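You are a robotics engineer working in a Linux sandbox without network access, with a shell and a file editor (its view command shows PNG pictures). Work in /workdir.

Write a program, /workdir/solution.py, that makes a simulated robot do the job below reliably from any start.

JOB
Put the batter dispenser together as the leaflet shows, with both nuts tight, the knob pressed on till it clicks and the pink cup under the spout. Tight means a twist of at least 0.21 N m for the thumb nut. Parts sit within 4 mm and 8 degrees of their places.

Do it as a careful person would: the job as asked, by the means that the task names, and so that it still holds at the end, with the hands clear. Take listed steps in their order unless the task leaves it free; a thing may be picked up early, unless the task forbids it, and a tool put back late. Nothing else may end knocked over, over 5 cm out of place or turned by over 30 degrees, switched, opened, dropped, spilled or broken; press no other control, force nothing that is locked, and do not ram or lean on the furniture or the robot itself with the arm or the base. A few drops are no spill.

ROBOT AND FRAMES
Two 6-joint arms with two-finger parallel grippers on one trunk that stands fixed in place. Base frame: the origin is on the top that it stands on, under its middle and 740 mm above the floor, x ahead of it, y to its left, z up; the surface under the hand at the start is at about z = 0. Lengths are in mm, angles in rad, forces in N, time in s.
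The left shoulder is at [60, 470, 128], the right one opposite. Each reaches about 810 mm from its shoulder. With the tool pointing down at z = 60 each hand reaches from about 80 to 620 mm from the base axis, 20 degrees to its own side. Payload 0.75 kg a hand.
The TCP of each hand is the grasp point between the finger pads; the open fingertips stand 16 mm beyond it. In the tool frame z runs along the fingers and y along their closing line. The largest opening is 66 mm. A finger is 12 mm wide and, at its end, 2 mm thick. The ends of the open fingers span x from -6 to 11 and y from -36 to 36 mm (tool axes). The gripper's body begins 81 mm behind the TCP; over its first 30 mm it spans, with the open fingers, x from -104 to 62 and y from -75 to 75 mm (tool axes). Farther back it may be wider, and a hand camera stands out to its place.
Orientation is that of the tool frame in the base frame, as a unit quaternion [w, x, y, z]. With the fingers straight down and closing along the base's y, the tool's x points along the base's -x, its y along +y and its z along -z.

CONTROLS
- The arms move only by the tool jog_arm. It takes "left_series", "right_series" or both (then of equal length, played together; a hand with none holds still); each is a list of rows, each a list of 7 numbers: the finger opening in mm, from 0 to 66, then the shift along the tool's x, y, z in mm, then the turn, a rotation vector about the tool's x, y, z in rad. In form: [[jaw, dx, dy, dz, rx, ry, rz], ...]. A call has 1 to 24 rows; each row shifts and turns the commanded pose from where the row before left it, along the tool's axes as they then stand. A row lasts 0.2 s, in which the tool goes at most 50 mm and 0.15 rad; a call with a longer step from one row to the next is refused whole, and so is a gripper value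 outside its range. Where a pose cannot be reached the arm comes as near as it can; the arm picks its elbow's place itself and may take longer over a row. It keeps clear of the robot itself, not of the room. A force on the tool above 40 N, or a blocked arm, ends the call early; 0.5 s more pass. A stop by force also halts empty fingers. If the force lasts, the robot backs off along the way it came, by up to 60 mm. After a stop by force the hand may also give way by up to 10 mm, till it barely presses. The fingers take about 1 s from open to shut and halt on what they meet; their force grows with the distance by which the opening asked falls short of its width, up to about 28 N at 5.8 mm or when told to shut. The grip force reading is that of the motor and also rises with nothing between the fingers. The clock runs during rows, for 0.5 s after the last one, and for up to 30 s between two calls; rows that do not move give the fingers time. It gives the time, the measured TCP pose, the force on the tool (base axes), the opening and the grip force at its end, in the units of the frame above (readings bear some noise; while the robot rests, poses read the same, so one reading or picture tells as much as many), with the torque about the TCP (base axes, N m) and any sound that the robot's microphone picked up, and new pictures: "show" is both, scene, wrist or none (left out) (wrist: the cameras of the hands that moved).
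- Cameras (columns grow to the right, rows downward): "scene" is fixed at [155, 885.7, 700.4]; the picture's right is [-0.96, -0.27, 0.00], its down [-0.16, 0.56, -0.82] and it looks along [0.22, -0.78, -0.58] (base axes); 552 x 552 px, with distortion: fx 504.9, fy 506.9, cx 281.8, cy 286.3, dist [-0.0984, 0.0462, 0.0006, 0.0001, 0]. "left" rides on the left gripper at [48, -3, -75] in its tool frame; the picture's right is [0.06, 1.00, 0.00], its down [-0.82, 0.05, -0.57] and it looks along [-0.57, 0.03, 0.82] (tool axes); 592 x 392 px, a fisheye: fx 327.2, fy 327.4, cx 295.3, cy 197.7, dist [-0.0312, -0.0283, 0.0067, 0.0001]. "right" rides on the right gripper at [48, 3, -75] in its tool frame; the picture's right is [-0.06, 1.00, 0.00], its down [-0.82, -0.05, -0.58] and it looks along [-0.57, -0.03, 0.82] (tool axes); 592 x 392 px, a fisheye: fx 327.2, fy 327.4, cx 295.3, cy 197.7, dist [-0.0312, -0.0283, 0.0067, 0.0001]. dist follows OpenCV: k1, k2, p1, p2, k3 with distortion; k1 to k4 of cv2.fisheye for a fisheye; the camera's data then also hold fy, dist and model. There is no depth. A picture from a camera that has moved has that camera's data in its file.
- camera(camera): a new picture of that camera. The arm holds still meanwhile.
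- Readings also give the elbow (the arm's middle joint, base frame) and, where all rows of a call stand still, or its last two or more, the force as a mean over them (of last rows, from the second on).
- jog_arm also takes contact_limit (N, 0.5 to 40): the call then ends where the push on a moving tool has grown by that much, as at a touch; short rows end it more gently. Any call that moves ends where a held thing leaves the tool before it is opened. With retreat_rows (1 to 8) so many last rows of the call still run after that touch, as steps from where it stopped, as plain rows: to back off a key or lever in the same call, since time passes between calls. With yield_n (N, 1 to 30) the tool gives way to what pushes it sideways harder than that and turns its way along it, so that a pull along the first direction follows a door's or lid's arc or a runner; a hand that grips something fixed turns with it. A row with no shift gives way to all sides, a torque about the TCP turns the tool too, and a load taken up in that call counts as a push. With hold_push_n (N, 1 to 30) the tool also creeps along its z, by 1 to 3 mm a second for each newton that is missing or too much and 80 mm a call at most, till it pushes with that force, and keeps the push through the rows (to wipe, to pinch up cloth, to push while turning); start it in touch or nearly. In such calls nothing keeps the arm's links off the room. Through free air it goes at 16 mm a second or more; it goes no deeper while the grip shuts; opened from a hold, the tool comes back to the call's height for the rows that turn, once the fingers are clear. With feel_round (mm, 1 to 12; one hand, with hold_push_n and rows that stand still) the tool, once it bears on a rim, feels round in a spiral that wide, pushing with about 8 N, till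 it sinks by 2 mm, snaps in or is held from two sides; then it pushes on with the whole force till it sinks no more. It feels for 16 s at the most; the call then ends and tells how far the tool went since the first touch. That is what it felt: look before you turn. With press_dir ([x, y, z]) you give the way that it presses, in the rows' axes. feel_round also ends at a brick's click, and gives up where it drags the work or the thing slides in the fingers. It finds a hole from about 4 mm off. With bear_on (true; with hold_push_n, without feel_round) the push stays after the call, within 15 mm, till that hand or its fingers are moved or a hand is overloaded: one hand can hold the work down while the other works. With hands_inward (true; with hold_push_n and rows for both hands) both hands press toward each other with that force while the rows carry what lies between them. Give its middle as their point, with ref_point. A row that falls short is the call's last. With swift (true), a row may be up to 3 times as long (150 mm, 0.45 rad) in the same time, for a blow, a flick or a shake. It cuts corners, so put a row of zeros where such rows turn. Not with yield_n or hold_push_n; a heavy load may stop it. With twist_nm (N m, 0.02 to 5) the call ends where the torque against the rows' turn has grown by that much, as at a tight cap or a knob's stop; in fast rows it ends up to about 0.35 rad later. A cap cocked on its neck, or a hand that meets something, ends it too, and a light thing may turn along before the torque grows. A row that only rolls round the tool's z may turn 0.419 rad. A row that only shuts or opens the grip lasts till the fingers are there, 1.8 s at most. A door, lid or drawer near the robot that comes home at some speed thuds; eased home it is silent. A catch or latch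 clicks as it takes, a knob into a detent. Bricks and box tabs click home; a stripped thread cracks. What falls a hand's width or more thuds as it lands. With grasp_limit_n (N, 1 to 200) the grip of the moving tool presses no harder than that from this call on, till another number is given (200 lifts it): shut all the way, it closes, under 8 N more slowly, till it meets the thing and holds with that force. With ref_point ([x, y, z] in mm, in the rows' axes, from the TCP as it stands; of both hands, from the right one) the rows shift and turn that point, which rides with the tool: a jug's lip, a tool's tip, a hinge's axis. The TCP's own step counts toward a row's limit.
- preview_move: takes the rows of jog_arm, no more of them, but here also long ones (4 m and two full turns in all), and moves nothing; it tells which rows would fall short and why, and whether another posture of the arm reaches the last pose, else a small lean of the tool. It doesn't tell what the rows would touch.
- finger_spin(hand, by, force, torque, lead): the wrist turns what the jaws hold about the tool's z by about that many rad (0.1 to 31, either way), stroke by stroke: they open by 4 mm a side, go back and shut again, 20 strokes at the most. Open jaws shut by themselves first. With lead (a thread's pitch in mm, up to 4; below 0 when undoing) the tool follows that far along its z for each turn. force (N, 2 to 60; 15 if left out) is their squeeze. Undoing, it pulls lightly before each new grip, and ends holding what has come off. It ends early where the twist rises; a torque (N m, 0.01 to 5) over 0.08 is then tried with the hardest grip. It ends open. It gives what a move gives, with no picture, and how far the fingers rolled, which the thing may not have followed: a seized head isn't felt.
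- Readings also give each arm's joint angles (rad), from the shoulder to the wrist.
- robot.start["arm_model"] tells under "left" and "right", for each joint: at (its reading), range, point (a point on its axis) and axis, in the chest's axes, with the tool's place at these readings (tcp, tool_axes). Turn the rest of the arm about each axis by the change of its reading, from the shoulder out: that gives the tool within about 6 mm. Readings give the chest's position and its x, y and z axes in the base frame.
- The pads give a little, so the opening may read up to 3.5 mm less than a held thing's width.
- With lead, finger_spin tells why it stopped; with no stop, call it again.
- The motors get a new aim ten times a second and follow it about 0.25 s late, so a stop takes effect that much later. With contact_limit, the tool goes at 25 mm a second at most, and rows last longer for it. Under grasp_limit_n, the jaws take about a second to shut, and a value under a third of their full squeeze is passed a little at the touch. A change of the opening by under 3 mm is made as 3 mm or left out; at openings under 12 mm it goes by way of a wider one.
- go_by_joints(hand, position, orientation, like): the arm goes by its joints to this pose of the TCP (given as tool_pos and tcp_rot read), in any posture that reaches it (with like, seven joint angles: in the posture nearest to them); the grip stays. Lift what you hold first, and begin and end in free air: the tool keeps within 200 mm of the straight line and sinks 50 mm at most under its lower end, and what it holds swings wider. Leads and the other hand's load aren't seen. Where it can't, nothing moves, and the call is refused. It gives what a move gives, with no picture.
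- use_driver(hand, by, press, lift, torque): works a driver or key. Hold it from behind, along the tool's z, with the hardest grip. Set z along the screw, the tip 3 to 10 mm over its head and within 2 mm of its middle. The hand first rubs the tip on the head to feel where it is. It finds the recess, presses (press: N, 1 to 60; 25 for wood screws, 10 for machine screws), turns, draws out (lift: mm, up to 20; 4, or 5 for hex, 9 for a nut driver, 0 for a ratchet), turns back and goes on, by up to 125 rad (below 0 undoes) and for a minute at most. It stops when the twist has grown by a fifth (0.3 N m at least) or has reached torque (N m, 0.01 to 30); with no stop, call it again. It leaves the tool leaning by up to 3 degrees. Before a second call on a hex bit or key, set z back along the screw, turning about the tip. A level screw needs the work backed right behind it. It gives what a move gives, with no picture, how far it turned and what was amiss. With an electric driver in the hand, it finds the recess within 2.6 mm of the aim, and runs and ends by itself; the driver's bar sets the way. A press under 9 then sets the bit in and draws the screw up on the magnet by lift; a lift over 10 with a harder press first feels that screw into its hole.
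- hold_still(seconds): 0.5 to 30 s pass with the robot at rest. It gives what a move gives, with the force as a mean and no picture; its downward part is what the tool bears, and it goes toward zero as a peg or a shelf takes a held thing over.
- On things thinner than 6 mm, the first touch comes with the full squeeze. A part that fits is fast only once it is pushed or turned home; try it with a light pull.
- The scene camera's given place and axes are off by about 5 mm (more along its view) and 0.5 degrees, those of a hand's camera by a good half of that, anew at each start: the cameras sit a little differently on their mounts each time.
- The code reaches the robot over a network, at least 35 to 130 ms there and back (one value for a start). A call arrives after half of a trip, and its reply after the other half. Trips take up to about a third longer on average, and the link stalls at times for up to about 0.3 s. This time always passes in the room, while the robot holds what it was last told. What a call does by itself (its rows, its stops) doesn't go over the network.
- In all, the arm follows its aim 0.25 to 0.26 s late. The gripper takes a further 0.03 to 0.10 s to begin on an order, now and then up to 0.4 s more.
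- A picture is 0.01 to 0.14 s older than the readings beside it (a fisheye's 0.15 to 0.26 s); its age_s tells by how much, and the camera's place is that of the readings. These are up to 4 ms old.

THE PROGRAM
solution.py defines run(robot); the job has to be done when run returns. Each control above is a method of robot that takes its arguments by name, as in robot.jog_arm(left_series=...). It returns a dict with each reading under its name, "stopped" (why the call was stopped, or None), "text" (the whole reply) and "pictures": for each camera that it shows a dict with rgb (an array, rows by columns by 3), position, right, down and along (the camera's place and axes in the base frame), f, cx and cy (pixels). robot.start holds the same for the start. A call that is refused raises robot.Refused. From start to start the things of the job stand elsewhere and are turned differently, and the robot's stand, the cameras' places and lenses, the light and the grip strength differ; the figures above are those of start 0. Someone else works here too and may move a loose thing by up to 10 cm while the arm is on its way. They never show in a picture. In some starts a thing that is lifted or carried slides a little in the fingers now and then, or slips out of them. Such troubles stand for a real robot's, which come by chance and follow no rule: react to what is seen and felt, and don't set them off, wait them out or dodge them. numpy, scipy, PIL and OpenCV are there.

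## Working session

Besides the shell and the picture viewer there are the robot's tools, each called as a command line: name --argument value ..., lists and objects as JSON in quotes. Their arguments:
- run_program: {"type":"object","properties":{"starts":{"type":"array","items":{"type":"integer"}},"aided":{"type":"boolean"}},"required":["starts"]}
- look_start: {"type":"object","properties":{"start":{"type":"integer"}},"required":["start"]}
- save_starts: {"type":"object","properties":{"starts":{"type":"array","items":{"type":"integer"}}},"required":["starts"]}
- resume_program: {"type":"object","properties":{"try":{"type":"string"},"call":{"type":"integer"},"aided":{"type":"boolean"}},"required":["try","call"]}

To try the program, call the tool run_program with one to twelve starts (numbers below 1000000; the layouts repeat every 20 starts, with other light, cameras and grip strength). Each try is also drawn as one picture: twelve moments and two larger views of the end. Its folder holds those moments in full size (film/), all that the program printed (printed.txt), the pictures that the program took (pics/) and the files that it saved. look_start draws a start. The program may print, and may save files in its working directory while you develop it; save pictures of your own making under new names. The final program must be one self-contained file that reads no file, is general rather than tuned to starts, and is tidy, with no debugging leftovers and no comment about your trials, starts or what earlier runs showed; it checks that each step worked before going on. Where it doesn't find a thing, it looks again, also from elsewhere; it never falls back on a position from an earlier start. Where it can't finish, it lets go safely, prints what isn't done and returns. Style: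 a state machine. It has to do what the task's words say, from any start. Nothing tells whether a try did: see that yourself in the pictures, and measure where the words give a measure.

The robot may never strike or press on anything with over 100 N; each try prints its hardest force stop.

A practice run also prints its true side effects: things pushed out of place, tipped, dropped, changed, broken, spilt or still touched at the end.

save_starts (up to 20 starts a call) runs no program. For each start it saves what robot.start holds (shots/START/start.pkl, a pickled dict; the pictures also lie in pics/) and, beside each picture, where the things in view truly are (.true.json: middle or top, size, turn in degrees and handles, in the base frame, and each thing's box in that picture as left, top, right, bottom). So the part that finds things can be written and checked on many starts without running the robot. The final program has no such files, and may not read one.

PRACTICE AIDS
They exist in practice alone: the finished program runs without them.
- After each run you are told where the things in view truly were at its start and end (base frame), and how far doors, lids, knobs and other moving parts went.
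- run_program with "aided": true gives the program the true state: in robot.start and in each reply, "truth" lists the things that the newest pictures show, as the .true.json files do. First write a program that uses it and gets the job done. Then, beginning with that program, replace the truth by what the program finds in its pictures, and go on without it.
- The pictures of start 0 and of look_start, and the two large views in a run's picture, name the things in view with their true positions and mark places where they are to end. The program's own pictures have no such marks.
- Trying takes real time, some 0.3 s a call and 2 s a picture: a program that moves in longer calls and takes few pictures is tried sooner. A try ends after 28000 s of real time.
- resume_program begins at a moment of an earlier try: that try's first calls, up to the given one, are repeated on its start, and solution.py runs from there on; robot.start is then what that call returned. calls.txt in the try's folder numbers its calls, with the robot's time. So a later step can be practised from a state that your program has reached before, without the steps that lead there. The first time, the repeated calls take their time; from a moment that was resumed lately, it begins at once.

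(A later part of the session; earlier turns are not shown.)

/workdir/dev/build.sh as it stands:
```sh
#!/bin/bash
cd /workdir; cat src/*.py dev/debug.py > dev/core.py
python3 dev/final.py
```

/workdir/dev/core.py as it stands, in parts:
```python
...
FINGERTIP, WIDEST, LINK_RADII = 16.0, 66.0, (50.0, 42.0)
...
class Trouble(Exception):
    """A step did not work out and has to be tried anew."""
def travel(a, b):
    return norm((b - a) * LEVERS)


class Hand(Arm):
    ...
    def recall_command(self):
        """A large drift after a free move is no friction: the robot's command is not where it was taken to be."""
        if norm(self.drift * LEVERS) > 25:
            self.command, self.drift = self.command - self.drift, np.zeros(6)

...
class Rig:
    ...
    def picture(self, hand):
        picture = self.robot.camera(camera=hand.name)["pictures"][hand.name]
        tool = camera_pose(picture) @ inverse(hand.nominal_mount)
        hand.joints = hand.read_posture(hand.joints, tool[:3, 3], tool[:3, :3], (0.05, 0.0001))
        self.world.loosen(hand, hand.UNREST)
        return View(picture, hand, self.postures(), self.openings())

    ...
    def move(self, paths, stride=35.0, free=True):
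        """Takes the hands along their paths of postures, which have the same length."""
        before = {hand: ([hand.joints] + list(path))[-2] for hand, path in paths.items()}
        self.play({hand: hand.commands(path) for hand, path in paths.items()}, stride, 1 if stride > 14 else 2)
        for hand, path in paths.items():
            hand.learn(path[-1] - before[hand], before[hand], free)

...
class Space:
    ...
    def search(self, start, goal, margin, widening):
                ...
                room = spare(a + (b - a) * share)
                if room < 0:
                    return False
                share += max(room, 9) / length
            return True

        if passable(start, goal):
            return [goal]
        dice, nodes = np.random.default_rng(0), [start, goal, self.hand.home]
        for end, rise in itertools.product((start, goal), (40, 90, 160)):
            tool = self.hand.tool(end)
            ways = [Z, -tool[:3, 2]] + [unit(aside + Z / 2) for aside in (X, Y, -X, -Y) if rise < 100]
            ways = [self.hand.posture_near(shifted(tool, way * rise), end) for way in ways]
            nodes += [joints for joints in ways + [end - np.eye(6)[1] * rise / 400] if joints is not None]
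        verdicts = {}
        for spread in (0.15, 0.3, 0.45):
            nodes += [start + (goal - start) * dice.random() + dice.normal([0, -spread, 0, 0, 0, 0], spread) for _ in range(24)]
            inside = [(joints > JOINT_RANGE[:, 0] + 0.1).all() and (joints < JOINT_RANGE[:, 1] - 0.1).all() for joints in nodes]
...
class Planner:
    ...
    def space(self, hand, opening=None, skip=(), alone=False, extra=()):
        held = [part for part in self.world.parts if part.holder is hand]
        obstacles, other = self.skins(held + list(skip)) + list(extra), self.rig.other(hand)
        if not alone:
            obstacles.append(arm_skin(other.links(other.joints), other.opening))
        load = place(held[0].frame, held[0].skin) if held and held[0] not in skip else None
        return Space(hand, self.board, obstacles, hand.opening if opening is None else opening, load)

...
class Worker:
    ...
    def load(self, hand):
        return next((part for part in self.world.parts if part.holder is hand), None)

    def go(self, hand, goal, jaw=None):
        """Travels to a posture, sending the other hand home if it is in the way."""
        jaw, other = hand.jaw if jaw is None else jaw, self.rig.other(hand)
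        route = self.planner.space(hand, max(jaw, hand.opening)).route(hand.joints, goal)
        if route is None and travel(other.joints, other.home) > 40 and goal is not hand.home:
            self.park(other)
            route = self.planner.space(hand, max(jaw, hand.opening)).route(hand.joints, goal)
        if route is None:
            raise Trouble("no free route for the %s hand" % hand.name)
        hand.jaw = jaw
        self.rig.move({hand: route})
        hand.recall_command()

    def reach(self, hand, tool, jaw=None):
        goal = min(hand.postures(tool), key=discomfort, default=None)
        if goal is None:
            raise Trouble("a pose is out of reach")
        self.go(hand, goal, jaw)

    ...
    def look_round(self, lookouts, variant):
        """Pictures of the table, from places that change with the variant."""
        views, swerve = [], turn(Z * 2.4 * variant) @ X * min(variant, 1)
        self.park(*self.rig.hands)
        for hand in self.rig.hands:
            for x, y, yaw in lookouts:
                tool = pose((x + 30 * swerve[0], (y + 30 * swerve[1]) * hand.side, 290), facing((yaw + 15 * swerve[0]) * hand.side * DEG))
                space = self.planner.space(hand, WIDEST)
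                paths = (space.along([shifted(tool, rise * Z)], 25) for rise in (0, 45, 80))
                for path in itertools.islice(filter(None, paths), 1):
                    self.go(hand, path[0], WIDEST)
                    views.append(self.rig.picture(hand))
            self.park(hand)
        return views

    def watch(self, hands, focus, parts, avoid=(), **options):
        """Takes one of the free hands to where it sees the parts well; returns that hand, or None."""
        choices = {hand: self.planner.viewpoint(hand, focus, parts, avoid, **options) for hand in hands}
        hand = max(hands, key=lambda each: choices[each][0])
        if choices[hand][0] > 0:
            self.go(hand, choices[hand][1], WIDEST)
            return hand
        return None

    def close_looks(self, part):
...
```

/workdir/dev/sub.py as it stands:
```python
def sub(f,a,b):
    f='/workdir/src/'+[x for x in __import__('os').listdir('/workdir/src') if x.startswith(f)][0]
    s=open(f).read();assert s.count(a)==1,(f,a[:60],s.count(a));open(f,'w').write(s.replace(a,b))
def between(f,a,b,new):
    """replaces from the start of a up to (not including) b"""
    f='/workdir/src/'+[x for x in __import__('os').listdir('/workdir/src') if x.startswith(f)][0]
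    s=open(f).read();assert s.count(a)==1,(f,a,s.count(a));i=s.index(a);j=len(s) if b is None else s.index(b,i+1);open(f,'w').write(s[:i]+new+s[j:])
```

```bash
cd /workdir; cat src/70_hand.py; cat dev/ld.py; cat dev/sub.py
```

```text
# -------------------------------------------------------------------------- the hands

SAG, SHOULDER_LAG = np.array([0, 46, 19, 100, 70, 0]) * 1e-3, 0.072
PLAY, PLAY_UNDER_LOAD = np.array([2, 4.6, 2, 3, 3, 4]) * 1e-3, np.array([0, 31, 10, 0, 0, 0]) * 1e-3
LEVERS, LEVEL_FIRST = np.array([450, 500, 400, 150, 220, 110.0]), np.array([1, 1, 0.4])


class Trouble(Exception):
    """A step did not work out and has to be tried anew."""


def travel(a, b):
    return norm((b - a) * LEVERS)


class Hand(Arm):
    """An arm with soft joints, whose command has to lead it by their sag and dead band."""

    def __init__(self, name, side):
        super().__init__(side)
        self.name, self.jaw, self.last_gape, self.drift = name, WIDEST, WIDEST, np.zeros(6)
        self.hues = np.zeros((201, 201))
        self.joints = self.command = self.opening = self.force = self.twist = None
        self.home = self.postures(pose((290, 380 * side, 330), facing(-0.37 * side, 0.2)))[0]

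    def note(self, reply):
        angles = np.delete(reply[self.name + "_joint angles"], 2)
        rotation = Rotation.from_quat(np.roll(reply[self.name + "_tcp_rot"], -1)).as_matrix()
        self.joints = self.read_posture(angles, reply[self.name + "_tool_pos"], rotation, (0.1, 0.002))
        self.opening, self.force = reply[self.name + "_opening"], np.array(reply[self.name + "_wrist_force"])
        self.twist = -rotation[:, 2] @ reply[self.name + "_ft_torque"]

    def now(self):
        return self.tool(self.joints)

    def shoulder(self):
        return self.base[:3, 3]

    def friction(self, joints):
        """Sag and half the dead band of each joint."""
        weight = place(self.tool(joints, False), -120 * Z)
        load = self.jacobian(joints, False).T @ np.r_[Z, np.cross(weight, Z)] / 1000
        return SAG * load, PLAY + PLAY_UNDER_LOAD * abs(load)

    def slack(self):
        """Where each command lies in its joint's dead band."""
        return self.command - self.joints - self.friction(self.joints)[0] - self.drift

    def strain(self, point):
        """How far the command of a point of the tool lies beyond what the dead bands explain."""
        slack, play = self.slack(), self.friction(self.joints)[1]
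        motion = self.jacobian(self.joints) @ (slack - np.clip(slack, -play, play))
        return motion[:3] + np.cross(motion[3:], place(self.now(), point))

    def spare_lift(self):
        """How much higher the hand may be told to go before its shoulder lags too far."""
        return (SHOULDER_LAG + self.command[1] - self.joints[1]) * norm((self.now()[:3, 3] - self.shoulder())[:2])

    def commands(self, path):
        """Two commands for each posture: one takes up the dead band, the next one moves."""
        out, command, here = [], self.command, self.joints
        for goal in path:
            sense = np.sign(goal - here) * (abs(goal - here) > 2e-4)
            (sag, play), (next_sag, next_play) = self.friction(here), self.friction(goal)
            ready = command + sense * np.maximum(0.8 * play - sense * (command - here - sag - self.drift), 0)
            command = ready + goal - here + next_sag - sag + sense * (next_play - play)
            out, here = out + [ready, command], goal
        return out

    def learn(self, step, before, free):
        """A joint that has just moved has its command at the edge of its dead band, or beyond it if something held the hand back."""
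        sense, free = np.sign(step), free or (self.joints - before) @ (step * LEVERS ** 2) > 0.75 * norm(step * LEVERS) ** 2
        beyond = sense * self.slack() - self.friction(self.joints)[1]
        self.drift += np.clip(sense * (self.joints - before) / 0.009, 0, 0.85) * sense * (beyond if free else beyond.clip(max=0))

    def recall_command(self):
        """A large drift after a free move is no friction: the robot's command is not where it was taken to be."""
        if norm(self.drift * LEVERS) > 25:
            self.command, self.drift = self.command - self.drift, np.zeros(6)

    def rows(self, commands):
        frames = self.tool(commands, False)
        steps = np.linalg.inv(frames[:-1]) @ frames[1:]
        return np.c_[np.full(len(steps), self.jaw), steps[:, :3, 3], turn_of(steps[:, :3, :3])]

    def path_through(self, tools):
        """Postures through some tool poses, which may lie a trifle beyond the stretched arm."""
        path = [self.joints]
        for tool in tools:
            stretch = place(tool, -TOOL * Z) - self.shoulder()
            path.append(self.posture_near(shifted(tool, -np.clip(norm(stretch) - STRETCHED, 0, 10) * unit(stretch)), path[-1]))
            if path[-1] is None or abs(path[-1] - path[-2]).max() > 1.2:
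                raise Trouble("a pose is out of reach")
        return path[1:]

    def correction(self, tool, point, tilt, ease=0.3):
        """The posture that puts a point of the tool in its place. The wrist rests while the tilt is fine, the elbow
        while the point misses by less than ease without it, and no joint turns back through its dead band for a trifle."""
        if norm(turn_of(tool[:3, :3] @ self.now()[:3, :3].T)) > tilt:
            return self.path_through([tool])[0]
        at, slope = place(self.now(), point), self.jacobian(self.joints)[:, :3]
        slope, miss = slope[:3] - skew(at) @ slope[3:], place(tool, point) - at
        step = np.r_[np.linalg.lstsq(slope[:, :2], miss, rcond=None)[0], 0]
        if norm(miss - slope @ step) > ease:
            step = np.linalg.solve(slope, miss)
        trifling = (norm(slope.T * LEVEL_FIRST) * abs(step) < 0.3) & (step * self.slack()[:3] < 0)
        return self.joints + np.r_[step * ~trifling, 0, 0, 0]


class Rig:
    """Moves the hands and takes the pictures."""

    def __init__(self, robot, world):
        self.robot, self.world, self.clicks = robot, world, 0
        self.hands = self.left, self.right = Hand("left", 1), Hand("right", -1)
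        self.note(robot.start)
        for hand in self.hands:
            hand.command = hand.joints
            world.enter(hand, hand.SPREAD)

    def other(self, hand):
        return self.right if hand is self.left else self.left

    def note(self, reply):
        for hand in self.hands:
            hand.note(reply)

    def jog(self, series, **options):
        try:
            reply = self.robot.jog_arm(**{hand.name + "_series": np.asarray(rows).tolist() for hand, rows in series.items()}, **options)
        except self.robot.Refused as refusal:
            raise Trouble("a move was refused: %s" % refusal) from None
        self.note(reply)
        self.clicks += any(line.startswith("heard") and ("snap" in line or "click" in line) for line in reply["text"].splitlines())
        return reply

    def postures(self):
        return {hand: hand.joints for hand in self.hands}

    def openings(self):
        return {hand: hand.opening for hand in self.hands}

    def picture(self, hand):
        picture = self.robot.camera(camera=hand.name)["pictures"][hand.name]
        tool = camera_pose(picture) @ inverse(hand.nominal_mount)
        hand.joints = hand.read_posture(hand.joints, tool[:3, 3], tool[:3, :3], (0.05, 0.0001))
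        self.world.loosen(hand, hand.UNREST)
        return View(picture, hand, self.postures(), self.openings())

    def play(self, tracks, stride=35.0, rest=1, **options):
        """Runs the hands' commands through their tracks of joint commands, in step with each other."""
        dense = {hand: [hand.command] for hand in tracks}
        for goals in zip(*tracks.values()):
            lines = {hand: np.linspace(dense[hand][-1], goal, 9) for hand, goal in zip(tracks, goals)}
            rows = np.vstack([hand.rows(commands) for hand, commands in lines.items()])
            count = int(8.5 * max(norm(rows[:, 1:4]).max() / stride, norm(rows[:, 4:]).max() / 0.12)) + 1
            for hand, commands in lines.items():
                dense[hand].extend(np.linspace(commands[0], commands[-1], count + 1)[1:])
        dense = {hand: np.array(commands + commands[-1:] * rest) for hand, commands in dense.items()}
        for first in range(0, max(map(len, dense.values())) - 1, 24):
            parts = {hand: commands[first:first + 25] for hand, commands in dense.items()}
            reply = self.jog({hand: hand.rows(part) for hand, part in parts.items()}, **options)
            for hand, part in parts.items():
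                hand.command = hand.posture_near(hand.tool(part[-1], False), hand.joints, False, -1)
            if reply["stopped"] or any(travel(hand.command, hand.joints) > 120 for hand in tracks):
                self.resync(*tracks)
                raise Trouble("a move was stopped: %s" % reply["stopped"])

    def resync(self, *hands):
        for hand in hands:
            hand.command, hand.drift = hand.joints, np.zeros(6)

    def move(self, paths, stride=35.0, free=True):
        """Takes the hands along their paths of postures, which have the same length."""
        before = {hand: ([hand.joints] + list(path))[-2] for hand, path in paths.items()}
        self.play({hand: hand.commands(path) for hand, path in paths.items()}, stride, 1 if stride > 14 else 2)
        for hand, path in paths.items():
            hand.learn(path[-1] - before[hand], before[hand], free)

    def settle(self, hand, tool, point=0 * Z, tolerance=0.8, tilt=0.02, tries=8):
        """Creeps up on a near pose, unless something holds the hand back; returns the distance that is left."""
        for left in range(tries, -1, -1):
            miss = norm((place(tool, point) - place(hand.now(), point)) * LEVEL_FIRST)
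            leaning = norm(turn_of(tool[:3, :3] @ hand.now()[:3, :3].T)) > tilt
            log("     STRAIN", hand.strain(point), left, tries) if norm(hand.strain(point)) > 4.5 else None
            held_back = (left < tries and hand.force[2] > 12) or (left < tries - 1 and norm(hand.strain(point)) > 7)
            if not left or held_back or (miss < tolerance and not leaning):
                return miss
            self.move({hand: [hand.correction(tool, point, tilt if left > tries // 2 else 3 * tilt)]}, 12)

    def glide(self, hand, tool, stride=15.0):
        """Goes straight to a near pose."""
        start = hand.now()
        count = int(norm(tool[:3, 3] - start[:3, 3]) / 40) + 1
        self.move({hand: hand.path_through(blend(start, tool, (i + 1) / count) for i in range(count))}, stride)

    def relax(self, *hands):
        """Sets each command to the middle of its dead band, so that the hands give way evenly."""
        self.play({hand: [hand.command - hand.slack()] for hand in hands}, 12)

    def roll(self, hand, angle):
        """Turns the last joint alone, clockwise as the hand sees it."""
        count = int(abs(angle) / 0.35) + 1
        reply = self.jog({hand: [[hand.jaw, 0, 0, 0, 0, 0, angle / count]] * count + [[hand.jaw, 0, 0, 0, 0, 0, 0]] * 2})
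        hand.command = hand.command - np.eye(6)[5] * hand.side * angle
        if reply["stopped"]:
            self.resync(hand)
            raise Trouble("a turn was stopped: %s" % reply["stopped"])

    def push(self, hand, force, rows, **options):
        """Presses straight down with a force while so many rows pass."""
        down = -hand.now()[2, :3]
        self.jog({hand: [[hand.jaw, 0, 0, 0, 0, 0, 0]] * rows}, hold_push_n=force, press_dir=down.tolist(), **options)
        self.resync(hand)

    def set_jaws(self, hands, opening, force=200):
        for hand in hands:
            hand.jaw, hand.last_gape = opening, hand.jaw or hand.last_gape
        self.play({hand: [hand.command] for hand in hands}, rest=6 if force < 20 else 4, grasp_limit_n=force)


import sys,glob,os,pickle
sys.path.insert(0,'/workdir/dev');os.chdir('/tmp')
import core
from core import *
core.log=lambda *a:print(*a)
def ld(run,n):
    f=sorted(glob.glob('/workdir/runs/%s*/states/%s*'%(run,n)))[-1];job,name,_=load_job(f);fix_job(job)
    return job
def big(j,v,parts,c,s=5,H=270):
    im=cv2.resize((255*(v.rgb[...,::-1]/255.)**0.55).astype(np.uint8),None,fx=s,fy=s,interpolation=cv2.INTER_CUBIC)
    for q in parts:
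        P,uv,n=j.world.visible(v,q)
        if len(P):
            r,g=v.edges(uv,n,1);ok=(abs(r)<0.9)&(g>3)
            for u,o in zip((uv+.5)*s-.5,ok): cv2.circle(im,tuple(int(x) for x in np.round(u*16)),20,(0,255,0) if o else (0,0,255),-1,cv2.LINE_AA,4)
    x,y=(np.clip(v.project(c),0,[591,391])*s).astype(int);pad=cv2.copyMakeBorder(im,H,H,H,H,0)
    return pad[y:y+2*H,x:x+2*H][::-1,::-1]
import json
def pic_views(rig,folder,a=1,b=1e9,opening=66.):
    out=[]
    for f in sorted(glob.glob(folder+'/pics/*.json'),key=lambda f:int(os.path.basename(f).split('_')[0])):
        n,h=os.path.basename(f)[:-5].split('_');n=int(n)
        if h=='scene' or not a<=n<=b: continue
        p=json.load(open(f));p['rgb']=cv2.imread(f[:-5]+'.png')[...,::-1].copy();hand=getattr(rig,h)
        tool=camera_pose(p)@inverse(hand.nominal_mount)
        q=min(hand.postures(tool,False) ,key=discomfort)
        q=hand.read_posture(q,tool[:3,3],tool[:3,:3],(0.05,0.0001))
        v=View(p,hand,{hand:q,rig.other(hand):rig.other(hand).home},{h:opening for h in rig.hands});v.n=n;out.append(v)
    return out
def sub(f,a,b):
    f='/workdir/src/'+[x for x in __import__('os').listdir('/workdir/src') if x.startswith(f)][0]
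    s=open(f).read();assert s.count(a)==1,(f,a[:60],s.count(a));open(f,'w').write(s.replace(a,b))
def between(f,a,b,new):
    """replaces from the start of a up to (not including) b"""
    f='/workdir/src/'+[x for x in __import__('os').listdir('/workdir/src') if x.startswith(f)][0]
    s=open(f).read();assert s.count(a)==1,(f,a,s.count(a));i=s.index(a);j=len(s) if b is None else s.index(b,i+1);open(f,'w').write(s[:i]+new+s[j:])
```

```bash
cd /workdir; cat > /tmp/e.py <<'E'
exec(open('/workdir/dev/sub.py').read())
between('86','    def go(self, hand, goal, jaw=None):','    def reach(self','''    def gets_to(self, hand, goal, jaw, make_way=True):
        """Travels to a posture if there is a free route, sending the other hand home if it is empty and in the way."""
        route, other = self.planner.space(hand, max(jaw, hand.opening)).route(hand.joints, goal), self.rig.other(hand)
        if route is None:
            in_way = make_way and not self.load(other) and travel(other.joints, other.home) > 40
            return in_way and self.gets_to(other, other.home, other.jaw, False) and self.gets_to(hand, goal, jaw, False)
        hand.jaw, hand.trail = jaw, [hand.joints] + route
        self.rig.move({hand: route})
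        hand.recall_command()
        return True

    def go(self, hand, goal, jaw=None):
        if not self.gets_to(hand, goal, hand.jaw if jaw is None else jaw):
            raise Trouble("no free route for the %s hand" % hand.name)

''')
sub('86','''                for path in itertools.islice(filter(None, paths), 1):
                    self.go(hand, path[0], WIDEST)
                    views.append(self.rig.picture(hand))
''','''                if any(path and self.gets_to(hand, path[0], WIDEST) for path in paths):
                    views.append(self.rig.picture(hand))
''')
sub('86','''        if choices[hand][0] > 0:
            self.go(hand, choices[hand][1], WIDEST)
            return hand
        return None
''','''        score, posture = choices[hand]
        return hand if score > 0 and self.gets_to(hand, posture, WIDEST) else None
''')
sub('70','''        self.hues = np.zeros((201, 201))
''','''        self.hues, self.trail = np.zeros((201, 201)), []
''')
sub('75','[start, goal, self.hand.home]\n','[start, goal, self.hand.home, *self.hand.trail]\n')
E
python3 /tmp/e.py; grep -n "def fix_job" -A25 dev/debug.py
```

```text
89:def fix_job(job):
90-    new=lambda s:[t for t in STEPS if t.name==s[1] and np.sign(t.seat[0])==np.sign(s[5][0])][0]
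91-    job.mounted={new(s):p for s,p in job.mounted.items()}
92-    if job.step: job.step=new(job.step)
93-    job.planner.dice=np.random.default_rng(0);job.planner.whim=0.
94-    if not hasattr(job,'taken_from'): job.taken_from=None if job.origin is None else job.origin@job.plan.hold
95-    job.rig.clicks=getattr(job.rig,'clicks',0)
96-    for p in job.stock+[job.board]: p.held_solids=getattr(p,'held_solids',p.solids);p.mark=Part(p.name).mark
97-    for h in job.rig.hands: h.last_gape=getattr(h,'last_gape',47.);h.hues=getattr(h,'hues',np.zeros((201,201)))
98-    for k,v in dict(at_guide=False,origin=None,counts=collections.Counter(),stand_ready=True,clicks_before=0,idle_twists={h:[0.05] for h in job.rig.hands}).items():
99-        if not hasattr(job,k): setattr(job,k,v)
100-_play=Rig.play
101-def _pl(s,tracks,stride=35.0,rest=1,**o):
102-    b={h:(h.joints,h.command,h.drift.copy()) for h in tracks}
103-    try: _play(s,tracks,stride,rest,**o)
104-    finally:
105-        r=s.robot.last
106-        with open('trace.pkl','ab') as f:
107-            for h in tracks: pickle.dump(dict(n=_N[0],hand=h.name,q0=b[h][0],c0=b[h][1],drift=b[h][2],q=h.joints,c=h.command,stride=stride,rest=rest,f=r[h.name+'_wrist_force'],t=r[h.name+'_ft_torque'],
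108-                load=next((p.name for p in s.world.parts if p.holder is h),None),text=r['text'] if _N[0]%40==0 else None,keys=list(r) if _N[0]%40==0 else None),f)
109-Rig.play=_pl
110-
111-# ---- own drops, to test the recovery
112-DROP={}
113-_jog=Rig.jog
114-def _dropjog(s,series,**o):
```

```bash
cd /workdir; sed -i "s/h.hues=getattr(h,'hues',np.zeros((201,201)))/h.hues=getattr(h,'hues',np.zeros((201,201)));h.trail=getattr(h,'trail',[])/" dev/debug.py; bash dev/build.sh; cp final.py solution.py; export OMP_NUM_THREADS=1; (time timeout 570 python3 dev/dry.py 11,0,1,2,3,5,7,8,10,13,16,19 0,1) 2>&1 | tail -50
```

```text
unused []
undefined set()
2580 lines; longest 152
0 0 46s ok relays ['second'] 
11 0 68s ok relays ['second', 'spring'] 
1 0 51s ok relays ['cup', 'cup'] carry
2 0 36s ok relays ['cup', 'first'] carry
3 0 34s ok relays ['first'] carry
5 0 36s ok relays ['second'] 
7 0 50s ok relays ['second', 'knob'] carry
8 0 64s ok relays ['cup', 'cup', 'second'] carry
10 0 53s ok relays ['cup', 'second', 'funnel'] carry
16 0 33s ok relays ['first'] carry
13 0 65s ok relays ['cup', 'cup', 'first', 'second'] carry
19 0 53s ok relays ['second'] carry
11 1 67s ok relays ['second', 'spring'] 
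0 1 35s ok relays ['second'] 
1 1 51s ok relays ['cup', 'cup', 'second'] carry
2 1 41s ok relays ['cup', 'first'] carry
3 1 40s ok relays ['cup', 'first'] carry
5 1 43s ok relays ['first', 'second'] 
7 1 49s ok relays ['second', 'knob'] carry
8 1 67s ok relays ['cup', 'cup', 'second'] carry
10 1 59s ok relays ['second', 'funnel'] carry
13 1 51s ok relays ['cup', 'first', 'second'] carry
16 1 33s ok relays ['first'] carry

real	9m30.014s
user	0m0.386s
sys	0m0.070s
```

```bash
cd /workdir; pkill -f dry.py; cat dev/stub.py; rm -f dev/resume.txt; cp dev/stub.py solution.py; df -h /workdir | tail -1
```

```text
import sys;sys.path.insert(0,'/workdir/dev')
from core import *
def run(robot):
    dev_run(robot,lambda j,s:j.counts['troubles',len(j.mounted)]>6)
/dev/vda        252G   29G   53G  36% /
```

run_program --starts '[1200,1202,1208,1209,1211,1213,1216,1217]' --aided true

```text
start 1200: the program ran to its end; ended at 1405 s after 821 calls; force stops 0; side effects: none; picture: runs/059_start1200/film.png
truly, at the start (base frame, mm): dispenser stand middle [322.0, 4.0, 103.0], turned 93.0 degrees; small pink cup middle [471.0, -59.0, 27.0], turned 132.0 degrees; funnel yoke middle [351.0, 313.0, 28.0], turned 0.0 degrees; batter funnel middle [162.0, -200.0, 40.0], turned -90.0 degrees; valve rod middle [466.0, -157.0, 105.0], turned -90.0 degrees; valve spring middle [431.0, -118.0, 26.0], turned 123.0 degrees; funnel lid middle [264.0, -330.0, 27.0], turned -40.0 degrees; thumb nut middle [196.0, 155.0, 14.0], turned 111.0 degrees; thumb nut middle [440.0, 85.0, 21.0], turned 120.0 degrees; valve knob middle [424.0, 220.0, 25.0], turned -105.0 degrees; dispenser board middle [366.0, 28.0, 20.0], turned -90.0 degrees; dispenser leaflet middle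 [646.0, 339.0, 133.0], turned -89.0 degrees
truly, at the end (base frame, mm): dispenser stand middle [325.0, 3.0, 103.0], turned 93.0 degrees; small pink cup middle [325.0, 3.0, 53.0], turned -167.0 degrees; funnel yoke middle [325.0, 3.0, 176.0], turned -87.0 degrees; batter funnel middle [324.0, 3.0, 151.0], turned 117.0 degrees; valve rod middle [324.0, 3.0, 177.0], turned -65.0 degrees; funnel lid middle [324.0, 3.0, 226.0], turned -144.0 degrees; thumb nut middle [329.0, -92.0, 188.0], turned 176.0 degrees; thumb nut middle [320.0, 98.0, 188.0], turned 8.0 degrees; valve knob middle [325.0, 4.0, 273.0], turned -134.0 degrees; steamer cloth middle [472.0, -535.0, 27.0], its own corners [[395.0, -482.0, 3.0], [361.0, -587.0, 2.0], [506.0, -607.0, 0.0], [500.0, -397.0, 47.0]], 25% lying open; dispenser leaflet middle [646.0, 339.0, 133.0], turned -89.0 degrees
Trouble in insert: the yoke does not go on
The dispenser is put together.

start 1202: the program ran to its end; ended at 1603 s after 900 calls; force stops 0; side effects: none; picture: runs/059_start1202/film.png
truly, at the start (base frame, mm): dispenser stand middle [282.0, 102.0, 97.0], turned 178.0 degrees; small pink cup middle [256.0, -97.0, 27.0], turned -90.0 degrees; funnel yoke middle [351.0, 363.0, 28.0], turned 0.0 degrees; batter funnel middle [489.0, -233.0, 80.0], turned 127.0 degrees; valve rod middle [466.0, -107.0, 105.0], turned -90.0 degrees; valve spring middle [517.0, -117.0, 26.0], turned 20.0 degrees; funnel lid middle [344.0, -223.0, 27.0], turned 115.0 degrees; thumb nut middle [236.0, 259.0, 21.0], turned 111.0 degrees; thumb nut middle [501.0, 245.0, 21.0], turned -72.0 degrees; valve knob middle [476.0, 157.0, 25.0], turned 36.0 degrees; dispenser board middle [366.0, 78.0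, 20.0], turned -90.0 degrees; dispenser leaflet middle [638.0, 378.0, 133.0], turned -90.0 degrees
truly, at the end (base frame, mm): dispenser stand middle [289.0, 29.0, 103.0], turned -84.0 degrees; small pink cup middle [289.0, 28.0, 53.0], turned -84.0 degrees; funnel yoke middle [290.0, 29.0, 176.0], turned -84.0 degrees; batter funnel middle [290.0, 29.0, 151.0], turned 155.0 degrees; valve rod middle [290.0, 30.0, 177.0], turned -63.0 degrees; funnel lid middle [291.0, 30.0, 226.0], turned 163.0 degrees; thumb nut middle [300.0, -66.0, 188.0], turned 29.0 degrees; thumb nut middle [279.0, 123.0, 188.0], turned -108.0 degrees; valve knob middle [291.0, 31.0, 273.0], turned 12.0 degrees; steamer cloth middle [473.0, -485.0, 27.0], its own corners [[395.0, -432.0, 3.0], [362.0, -537.0, 2.0], [506.0, -556.0, 0.0], [500.0, -347.0, 47.0]], 25% lying open; purple puto pack middle [146.0, -635.0, 23.0], turned 3.0 degrees; dispenser leaflet middle [638.0, 378.0, 133.0], turned -90.0 degrees
Trouble in insert: the yoke does not go on
The dispenser is put together.

start 1208: the program ran to its end; ended at 1791 s after 975 calls; force stops 0; side effects: none; picture: runs/059_start1208/film.png
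truly, at the start (base frame, mm): dispenser stand middle [495.0, 11.0, 97.0], turned -174.0 degrees; small pink cup middle [258.0, -24.0, 27.0], turned 142.0 degrees; funnel yoke middle [351.0, 313.0, 28.0], turned 0.0 degrees; batter funnel middle [448.0, -314.0, 80.0], turned -140.0 degrees; valve rod middle [466.0, -157.0, 105.0], turned -90.0 degrees; valve spring middle [198.0, -200.0, 14.0], turned -50.0 degrees; funnel lid middle [235.0, -292.0, 27.0], turned 116.0 degrees; thumb nut middle [220.0, 148.0, 21.0], turned -166.0 degrees; thumb nut middle [411.0, 217.0, 21.0], turned -155.0 degrees; valve knob middle [361.0, 121.0, 25.0], turned -29.0 degrees; dispenser board middle [366.0, 28.0, 20.0], turned -90.0 degrees; dispenser leaflet middle [644.0, 342.0, 133.0], turned -91.0 degrees
truly, at the end (base frame, mm): dispenser stand middle [316.0, -26.0, 103.0], turned -95.0 degrees; small pink cup middle [316.0, -28.0, 53.0], turned 146.0 degrees; funnel yoke middle [316.0, -26.0, 176.0], turned -94.0 degrees; batter funnel middle [317.0, -25.0, 151.0], turned -100.0 degrees; funnel lid middle [316.0, -25.0, 226.0], turned -107.0 degrees; thumb nut middle [324.0, 69.0, 188.0], turned -176.0 degrees; thumb nut middle [309.0, -121.0, 188.0], turned 120.0 degrees; valve knob middle [315.0, -25.0, 273.0], turned -47.0 degrees; steamer cloth middle [473.0, -535.0, 27.0], its own corners [[395.0, -482.0, 3.0], [362.0, -587.0, 2.0], [506.0, -606.0, 0.0], [500.0, -397.0, 47.0]], 25% lying open; dispenser leaflet middle [644.0, 342.0, 133.0], turned -91.0 degrees
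Trouble in insert: the yoke does not go on
Trouble in insert: the nut has slipped
Trouble in pick: the funnel has slipped
Trouble in approach: the funnel has slipped
The dispenser is put together.

start 1209: the program ran to its end; ended at 1574 s after 869 calls; force stops 0; side effects: none; picture: runs/059_start1209/film.png
truly, at the start (base frame, mm): dispenser stand middle [266.0, -102.0, 97.0], turned -174.0 degrees; small pink cup middle [453.0, -51.0, 27.0], turned -68.0 degrees; funnel yoke middle [351.0, 213.0, 28.0], turned 0.0 degrees; batter funnel middle [486.0, -358.0, 80.0], turned 158.0 degrees; valve rod middle [466.0, -257.0, 105.0], turned -90.0 degrees; valve spring middle [438.0, -194.0, 26.0], turned -12.0 degrees; funnel lid middle [254.0, -260.0, 27.0], turned 135.0 degrees; thumb nut middle [158.0, 114.0, 9.0], turned -156.0 degrees; thumb nut middle [361.0, 8.0, 21.0], turned 57.0 degrees; valve knob middle [386.0, 95.0, 25.0], turned -18.0 degrees; dispenser board middle [366.0, -72.0, 20.0], turned -90.0 degrees; dispenser leaflet middle [638.0, 228.0, 133.0], turned -90.0 degrees
truly, at the end (base frame, mm): dispenser stand middle [299.0, -41.0, 103.0], turned 104.0 degrees; small pink cup middle [299.0, -40.0, 53.0], turned -39.0 degrees; funnel yoke middle [300.0, -41.0, 176.0], turned -76.0 degrees; batter funnel middle [300.0, -40.0, 151.0], turned -164.0 degrees; funnel lid middle [301.0, -41.0, 226.0], turned -106.0 degrees; thumb nut middle [277.0, 51.0, 188.0], turned -165.0 degrees; thumb nut middle [322.0, -133.0, 188.0], turned 34.0 degrees; valve knob middle [300.0, -41.0, 273.0], turned -33.0 degrees; steamer cloth middle [473.0, -635.0, 27.0], its own corners [[395.0, -582.0, 3.0], [362.0, -687.0,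 2.0], [506.0, -706.0, 0.0], [500.0, -497.0, 47.0]], 25% lying open; dispenser leaflet middle [638.0, 228.0, 133.0], turned -90.0 degrees
The dispenser is put together.

start 1211: the program ran to its end; ended at 1724 s after 946 calls; force stops 0; side effects: none; picture: runs/059_start1211/film.png
truly, at the start (base frame, mm): dispenser stand middle [283.0, -18.0, 103.0], turned -102.0 degrees; small pink cup middle [210.0, -192.0, 27.0], turned 66.0 degrees; funnel yoke middle [351.0, 313.0, 28.0], turned 0.0 degrees; batter funnel middle [417.0, -310.0, 80.0], turned -23.0 degrees; valve rod middle [466.0, -157.0, 105.0], turned -90.0 degrees; valve spring middle [541.0, 25.0, 7.0], turned -91.0 degrees; funnel lid middle [215.0, -322.0, 27.0], turned -14.0 degrees; thumb nut middle [179.0, 180.0, 9.0], turned -87.0 degrees; thumb nut middle [443.0, 93.0, 21.0], turned 144.0 degrees; valve knob middle [301.0, 208.0, 25.0], turned 145.0 degrees; dispenser board middle [366.0, 28.0, 20.0], turned -90.0 degrees
truly, at the end (base frame, mm): dispenser stand middle [283.0, -17.0, 103.0], turned -102.0 degrees; small pink cup middle [284.0, -18.0, 53.0], turned 21.0 degrees; funnel yoke middle [283.0, -17.0, 176.0], turned -102.0 degrees; batter funnel middle [284.0, -17.0, 151.0], turned -5.0 degrees; valve rod middle [284.0, -18.0, 177.0], turned -53.0 degrees; funnel lid middle [284.0, -18.0, 226.0], turned -144.0 degrees; thumb nut middle [264.0, -110.0, 188.0], turned 133.0 degrees; thumb nut middle [303.0, 76.0, 188.0], turned 110.0 degrees; valve knob middle [285.0, -18.0, 273.0], turned 89.0 degrees; steamer cloth middle [473.0, -535.0, 27.0], its own corners [[395.0, -482.0, 3.0], [362.0, -587.0, 2.0], [506.0, -606.0, 0.0], [500.0, -397.0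, 47.0]], 25% lying open; dispenser leaflet middle [643.0, 325.0, 133.0], turned -91.0 degrees
Trouble in next_step: the nut is not in sight
Trouble in check: the rod is not seen on its seat
Trouble in insert: the spring has slipped
Trouble in approach: no free route for the left hand
Trouble in approach: the spring has slipped
Trouble in approach: the spring has slipped
The dispenser is put together.

start 1213: the program ran to its end; ended at 1646 s after 935 calls; force stops 0; side effects: none; picture: runs/059_start1213/film.png
truly, at the start (base frame, mm): dispenser stand middle [463.0, -128.0, 97.0], turned 4.0 degrees; small pink cup middle [254.0, -56.0, 27.0], turned -25.0 degrees; funnel yoke middle [348.0, 226.0, 28.0], turned -1.0 degrees; batter funnel middle [389.0, -397.0, 80.0], turned -106.0 degrees; valve rod middle [455.0, -246.0, 105.0], turned -91.0 degrees; valve spring middle [499.0, -273.0, 26.0], turned -164.0 degrees; funnel lid middle [198.0, -226.0, 27.0], turned -48.0 degrees; thumb nut middle [186.0, 207.0, 15.0], turned 3.0 degrees; thumb nut middle [354.0, 106.0, 21.0], turned -55.0 degrees; valve knob middle [481.0, 81.0, 25.0], turned -46.0 degrees; dispenser board middle [358.0, -59.0, 20.0], turned -91.0 degrees; dispenser leaflet middle [650.0, 280.0, 133.0], turned -90.0 degrees
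truly, at the end (base frame, mm): dispenser stand middle [372.0, -23.0, 103.0], turned -79.0 degrees; small pink cup middle [371.0, -24.0, 53.0], turned -31.0 degrees; funnel yoke middle [372.0, -24.0, 176.0], turned -80.0 degrees; batter funnel middle [371.0, -23.0, 151.0], turned -55.0 degrees; valve rod middle [371.0, -23.0, 177.0], turned -67.0 degrees; funnel lid middle [370.0, -22.0, 226.0], turned -35.0 degrees; thumb nut middle [354.0, 70.0, 188.0], turned 18.0 degrees; thumb nut middle [389.0, -117.0, 188.0], turned -175.0 degrees; valve knob middle [371.0, -23.0, 273.0], turned -37.0 degrees; steamer cloth middle [472.0, -635.0, 27.0], its own corners [[395.0, -582.0, 3.0], [361.0, -687.0, 2.0], [506.0, -707.0, 0.0], [500.0, -497.0, 47.0]], 25% lying open; dispenser leaflet middle [650.0, 280.0, 133.0], turned -90.0 degrees
The dispenser is put together.

start 1216: the program ran to its end; ended at 1581 s after 910 calls; force stops 0; side effects: none; picture: runs/059_start1216/film.png
truly, at the start (base frame, mm): dispenser stand middle [377.0, -48.0, 103.0], turned -178.0 degrees; small pink cup middle [207.0, -163.0, 27.0], turned 22.0 degrees; funnel yoke middle [351.0, 313.0, 28.0], turned 0.0 degrees; batter funnel middle [470.0, -262.0, 80.0], turned -164.0 degrees; valve rod middle [466.0, -157.0, 105.0], turned -90.0 degrees; valve spring middle [536.0, -133.0, 14.0], turned -39.0 degrees; funnel lid middle [262.0, -321.0, 27.0], turned 88.0 degrees; thumb nut middle [232.0, 86.0, 21.0], turned -140.0 degrees; thumb nut middle [493.0, 255.0, 21.0], turned -86.0 degrees; valve knob middle [455.0, 146.0, 25.0], turned 31.0 degrees; dispenser board middle [366.0, 28.0, 20.0], turned -90.0 degrees; dispenser leaflet middle [638.0, 328.0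, 133.0], turned -90.0 degrees
truly, at the end (base frame, mm): dispenser stand middle [336.0, 14.0, 103.0], turned -116.0 degrees; small pink cup middle [337.0, 14.0, 53.0], turned 43.0 degrees; funnel yoke middle [336.0, 15.0, 176.0], turned -116.0 degrees; batter funnel middle [337.0, 15.0, 151.0], turned -126.0 degrees; valve rod middle [337.0, 15.0, 177.0], turned -59.0 degrees; funnel lid middle [337.0, 15.0, 226.0], turned -118.0 degrees; thumb nut middle [295.0, -71.0, 188.0], turned -174.0 degrees; thumb nut middle [377.0, 100.0, 188.0], turned -117.0 degrees; valve knob middle [338.0, 16.0, 273.0], turned 23.0 degrees; steamer cloth middle [473.0, -535.0, 27.0], its own corners [[395.0, -482.0, 3.0], [362.0, -587.0, 2.0], [506.0, -606.0, 0.0], [500.0, -397.0, 47.0]], 25% lying open; dispenser leaflet middle [638.0, 328.0, 133.0], turned -90.0 degrees
Trouble in insert: the rod does not go on
Trouble in approach: no free route for the right hand
Trouble in next_step: the knob is not in sight
The dispenser is put together.

start 1217: the program ran to its end; ended at 1836 s after 982 calls; force stops 0; side effects: none; picture: runs/059_start1217/film.png
truly, at the start (base frame, mm): dispenser stand middle [362.0, -125.0, 103.0], turned 178.0 degrees; small pink cup middle [191.0, -64.0, 21.0], turned -123.0 degrees; funnel yoke middle [351.0, 213.0, 28.0], turned 0.0 degrees; batter funnel middle [438.0, -344.0, 80.0], turned -73.0 degrees; valve rod middle [466.0, -257.0, 105.0], turned -90.0 degrees; valve spring middle [505.0, -177.0, 26.0], turned 99.0 degrees; funnel lid middle [269.0, -340.0, 27.0], turned -77.0 degrees; thumb nut middle [176.0, 70.0, 9.0], turned -179.0 degrees; thumb nut middle [508.0, 58.0, 21.0], turned 10.0 degrees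; valve knob middle [325.0, 111.0, 25.0], turned -161.0 degrees; dispenser board middle [366.0, -72.0, 20.0], turned -90.0 degrees; dispenser leaflet middle [645.0, 218.0, 133.0], turned -90.0 degrees
truly, at the end (base frame, mm): dispenser stand middle [336.0, -22.0, 103.0], turned 110.0 degrees; small pink cup middle [336.0, -22.0, 53.0], turned 176.0 degrees; funnel yoke middle [337.0, -21.0, 176.0], turned 110.0 degrees; batter funnel middle [336.0, -20.0, 151.0], turned -37.0 degrees; valve rod middle [336.0, -20.0, 177.0], turned -71.0 degrees; funnel lid middle [335.0, -20.0, 226.0], turned 71.0 degrees; thumb nut middle [304.0, 67.0, 188.0], turned -94.0 degrees; thumb nut middle [369.0, -111.0, 188.0], turned -69.0 degrees; valve knob middle [336.0, -19.0, 273.0], turned -128.0 degrees; steamer cloth middle [473.0, -635.0, 27.0], its own corners [[395.0, -582.0, 3.0], [362.0, -687.0, 2.0], [506.0, -706.0, 0.0], [500.0, -497.0, 47.0]], 25% lying open
Trouble in pick: the nut is not where it was
Trouble in pick: the funnel has slipped
Trouble in pick: the funnel has slipped
Trouble in insert: the rod does not go on
Trouble in approach: no free route for the right hand
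The dispenser is put together.
```

```bash
cd /workdir; cp final.py solution.py; for s in 1211 1216 1217; do echo == $s; grep -n -B14 -A14 "no free route" runs/059_start$s/log.txt | cut -c1-200; done
```

```text
== 1211
594- 715 1121      lower h 21.2 push -0.0 off [0.4 0. ] [ 0.3 -0.5  1.7]
595- 716 1123      lower h 15.0 push 0.2 off [ 0.9 -0.2] [-0.3  1.3  1.6]
596- 717 1124      lower h 10.5 push 0.9 off [-0.2  0.6] [1.3 0.4 2.1]
597- 718 1126      lower h 3.8 push -0.1 off [-0.2 -0.6] [ 6.8 -5.4  1.9]
598- 719 1128      lower h 1.4 push 0.1 off [-0.5 -0. ] [1.2 0.2 1.7]
599- 720 1130      lower h -0.0 push 1.1 off [ 0.3 -0.2] [-1.8  1.7  0. ]
600- 722 1132    coils [64.7 56.  58.8 50.  48.1 53.7]
601- 722 1132    follow spring 5 0.41 282 [64. 28. 42. 35.]
602- 722 1133    follow spring 24 0.45 303 [64. 33. 38. 65.]
603- 722 1133 TROUBLE the spring has slipped 
604- 722 1133 STATE recover the spring over the rod
605- 726 1139    coils [69.5 69.7 69.2 63.5 58.5 70.7]
606- 726 1139 STATE try_again the spring over the rod
607- 726 1139 STATE approach the spring over the rod
608: 727 1154 TROUBLE no free route for the left hand 
609- 727 1154 STATE recover the spring over the rod
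610- 731 1166    coils [64.9 64.5 67.3 61.1 60.4 59.6]
611- 731 1166 STATE try_again the spring over the rod
612- 731 1166 STATE approach the spring over the rod
613- 737 1185    coils [76.3 77.2 74.  53.2 53.1 63.6]
614- 737 1185    follow spring 5 0.39 448 [78. 20. 38. 81.]
615- 737 1185    follow spring 24 0.47 301 [63. 38. 40. 81.]
616- 737 1185 TROUBLE the spring has slipped 
617- 737 1185 STATE recover the spring over the rod
618- 741 1191    coils [51.4 66.7 60.6 67.1 64.8 62.9]
619- 741 1191 STATE try_again the spring over the rod
620- 741 1191 STATE approach the spring over the rod
621- 745 1195    coils [59.7 58.6 62.5 63.9 66.7 65.7]
622- 745 1196    follow spring 5 0.27 371 [65. 18. 59. 67.]
== 1216
526- 669  984       rod bonus -0.05 support 0.27 292 [356.7  47.9 191.7] tilt 21
527- 669  984       rod bonus -0.02 support 0.46 241 [348.2  30.4 185.1] tilt 10
528- 669  984       rod bonus -0.00 support 0.65 167 [342.2  19.9 187.7] tilt 3
529- 669  984       rod bonus -0.02 support 0.52 167 [337.    9.5 191.6] tilt 18
530- 669  984       rod bonus -0.05 support 0.32 182 [328.5  -8.3 197.3] tilt 27
531- 669  984       rod bonus -0.07 support 0.39 195 [321.3 -21.8 207.8] tilt 39
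532- 669  984       rod bonus -0.10 support 0.46 243 [317.7 -31.2 220.4] tilt 51
533- 669  985       rod bonus -0.12 support 0.34 342 [315.6 -37.9 232.8] tilt 62
534- 669  985       rod bonus -0.04 support 0.30 241 [324.8  26.8 191.8] tilt 17
535- 669  985       rod bonus -0.02 support 0.44 207 [335.8  21.5 187.6] tilt 10
536- 669  985       rod bonus -0.02 support 0.39 171 [344.4  16.3 188.1] tilt 8
537- 669  985       rod bonus -0.04 support 0.35 168 [356.6   7.3 190.2] tilt 16
538- 669  985 STATE try_again the rod in the funnel
539- 669  985 STATE approach the rod in the funnel
540: 670 1003 TROUBLE no free route for the right hand 
541- 670 1003 STATE recover the rod in the funnel
542- 674 1016       rod bonus -0.12 support 0.14 398 [380.7  77.7 233.8] tilt 57
543- 674 1016       rod bonus -0.10 support 0.21 414 [377.8  71.8 229.3] tilt 45
544- 674 1016       rod bonus -0.07 support 0.29 311 [368.7  57.5 216.9] tilt 33
545- 674 1016       rod bonus -0.05 support 0.34 319 [358.4  47.9 208.5] tilt 23
546- 674 1016       rod bonus -0.02 support 0.47 262 [349.2  28.6 202.8] tilt 12
547- 674 1017       rod bonus -0.00 support 0.76 221 [342.2  17.8 206.8] tilt 4
548- 674 1017       rod bonus -0.02 support 0.49 215 [338.3  10.  207.5] tilt 15
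549- 674 1017       rod bonus -0.05 support 0.32 217 [330.1  -6.8 214. ] tilt 26
550- 674 1017       rod bonus -0.07 support 0.45 192 [321.9 -22.1 225. ] tilt 39
551- 674 1017       rod bonus -0.10 support 0.36 247 [319.6 -27.9 232.7] tilt 51
552- 674 1017       rod bonus -0.12 support 0.32 310 [314.8 -36.8 250. ] tilt 62
553- 674 1018       rod bonus -0.04 support 0.28 278 [326.1  28.4 208. ] tilt 17
554- 674 1018       rod bonus -0.02 support 0.39 246 [339.5  20.1 207.1] tilt 7
== 1217
646- 791 1235       rod bonus -0.05 support 0.38 327 [361.3  -1.3 189.2] tilt 17
647- 791 1235       rod bonus -0.02 support 0.59 234 [348.6 -13.4 188.5] tilt 8
648- 791 1235       rod bonus -0.00 support 0.72 148 [340.4 -23.8 187.8] tilt 5
649- 791 1235       rod bonus -0.02 support 0.54 157 [332.  -34.6 190.9] tilt 18
650- 791 1235       rod bonus -0.05 support 0.34 186 [323.8 -46.3 194.1] tilt 30
651- 791 1235       rod bonus -0.07 support 0.39 191 [313.4 -56.3 200.8] tilt 44
652- 791 1235       rod bonus -0.10 support 0.36 180 [305.1 -65.5 216.9] tilt 54
653- 791 1235       rod bonus -0.12 support 0.30 261 [302.6 -74.  232.9] tilt 65
654- 791 1236       rod bonus -0.04 support 0.24 173 [325.2 -13.3 188.7] tilt 17
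655- 791 1236       rod bonus -0.02 support 0.40 184 [337.1 -20.2 188. ] tilt 8
656- 791 1236       rod bonus -0.02 support 0.39 173 [345.5 -27.8 186.1] tilt 11
657- 791 1236       rod bonus -0.04 support 0.27 194 [354.5 -38.3 189.9] tilt 16
658- 791 1236 STATE try_again the rod in the funnel
659- 791 1236 STATE approach the rod in the funnel
660: 792 1266 TROUBLE no free route for the right hand 
661- 792 1266 STATE recover the rod in the funnel
662- 796 1276       rod bonus -0.12 support 0.16 343 [384.5  27.1 245.9] tilt 55
663- 796 1276       rod bonus -0.10 support 0.14 442 [378.9  20.3 237.9] tilt 42
664- 796 1276       rod bonus -0.07 support 0.23 401 [369.6  14.2 229.2] tilt 32
665- 796 1276       rod bonus -0.05 support 0.35 344 [358.5   0.8 221.1] tilt 19
666- 796 1277       rod bonus -0.02 support 0.58 244 [345.9 -14.2 218.6] tilt 8
667- 796 1277       rod bonus -0.00 support 0.77 235 [341.  -21.2 219. ] tilt 2
668- 796 1277       rod bonus -0.02 support 0.42 236 [329.8 -33.4 223. ] tilt 17
669- 796 1277       rod bonus -0.05 support 0.45 225 [320.4 -45.4 229.1] tilt 28
670- 796 1277       rod bonus -0.07 support 0.27 288 [309.2 -58.5 235.9] tilt 40
671- 796 1277       rod bonus -0.10 support 0.28 314 [304.  -64.9 247.2] tilt 54
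672- 796 1277       rod bonus -0.12 support 0.39 329 [298.1 -71.9 263.4] tilt 64
673- 796 1277       rod bonus -0.04 support 0.22 227 [321.9 -12.5 220.7] tilt 16
674- 796 1278       rod bonus -0.02 support 0.40 247 [337.  -19.4 219.4] tilt 7
```

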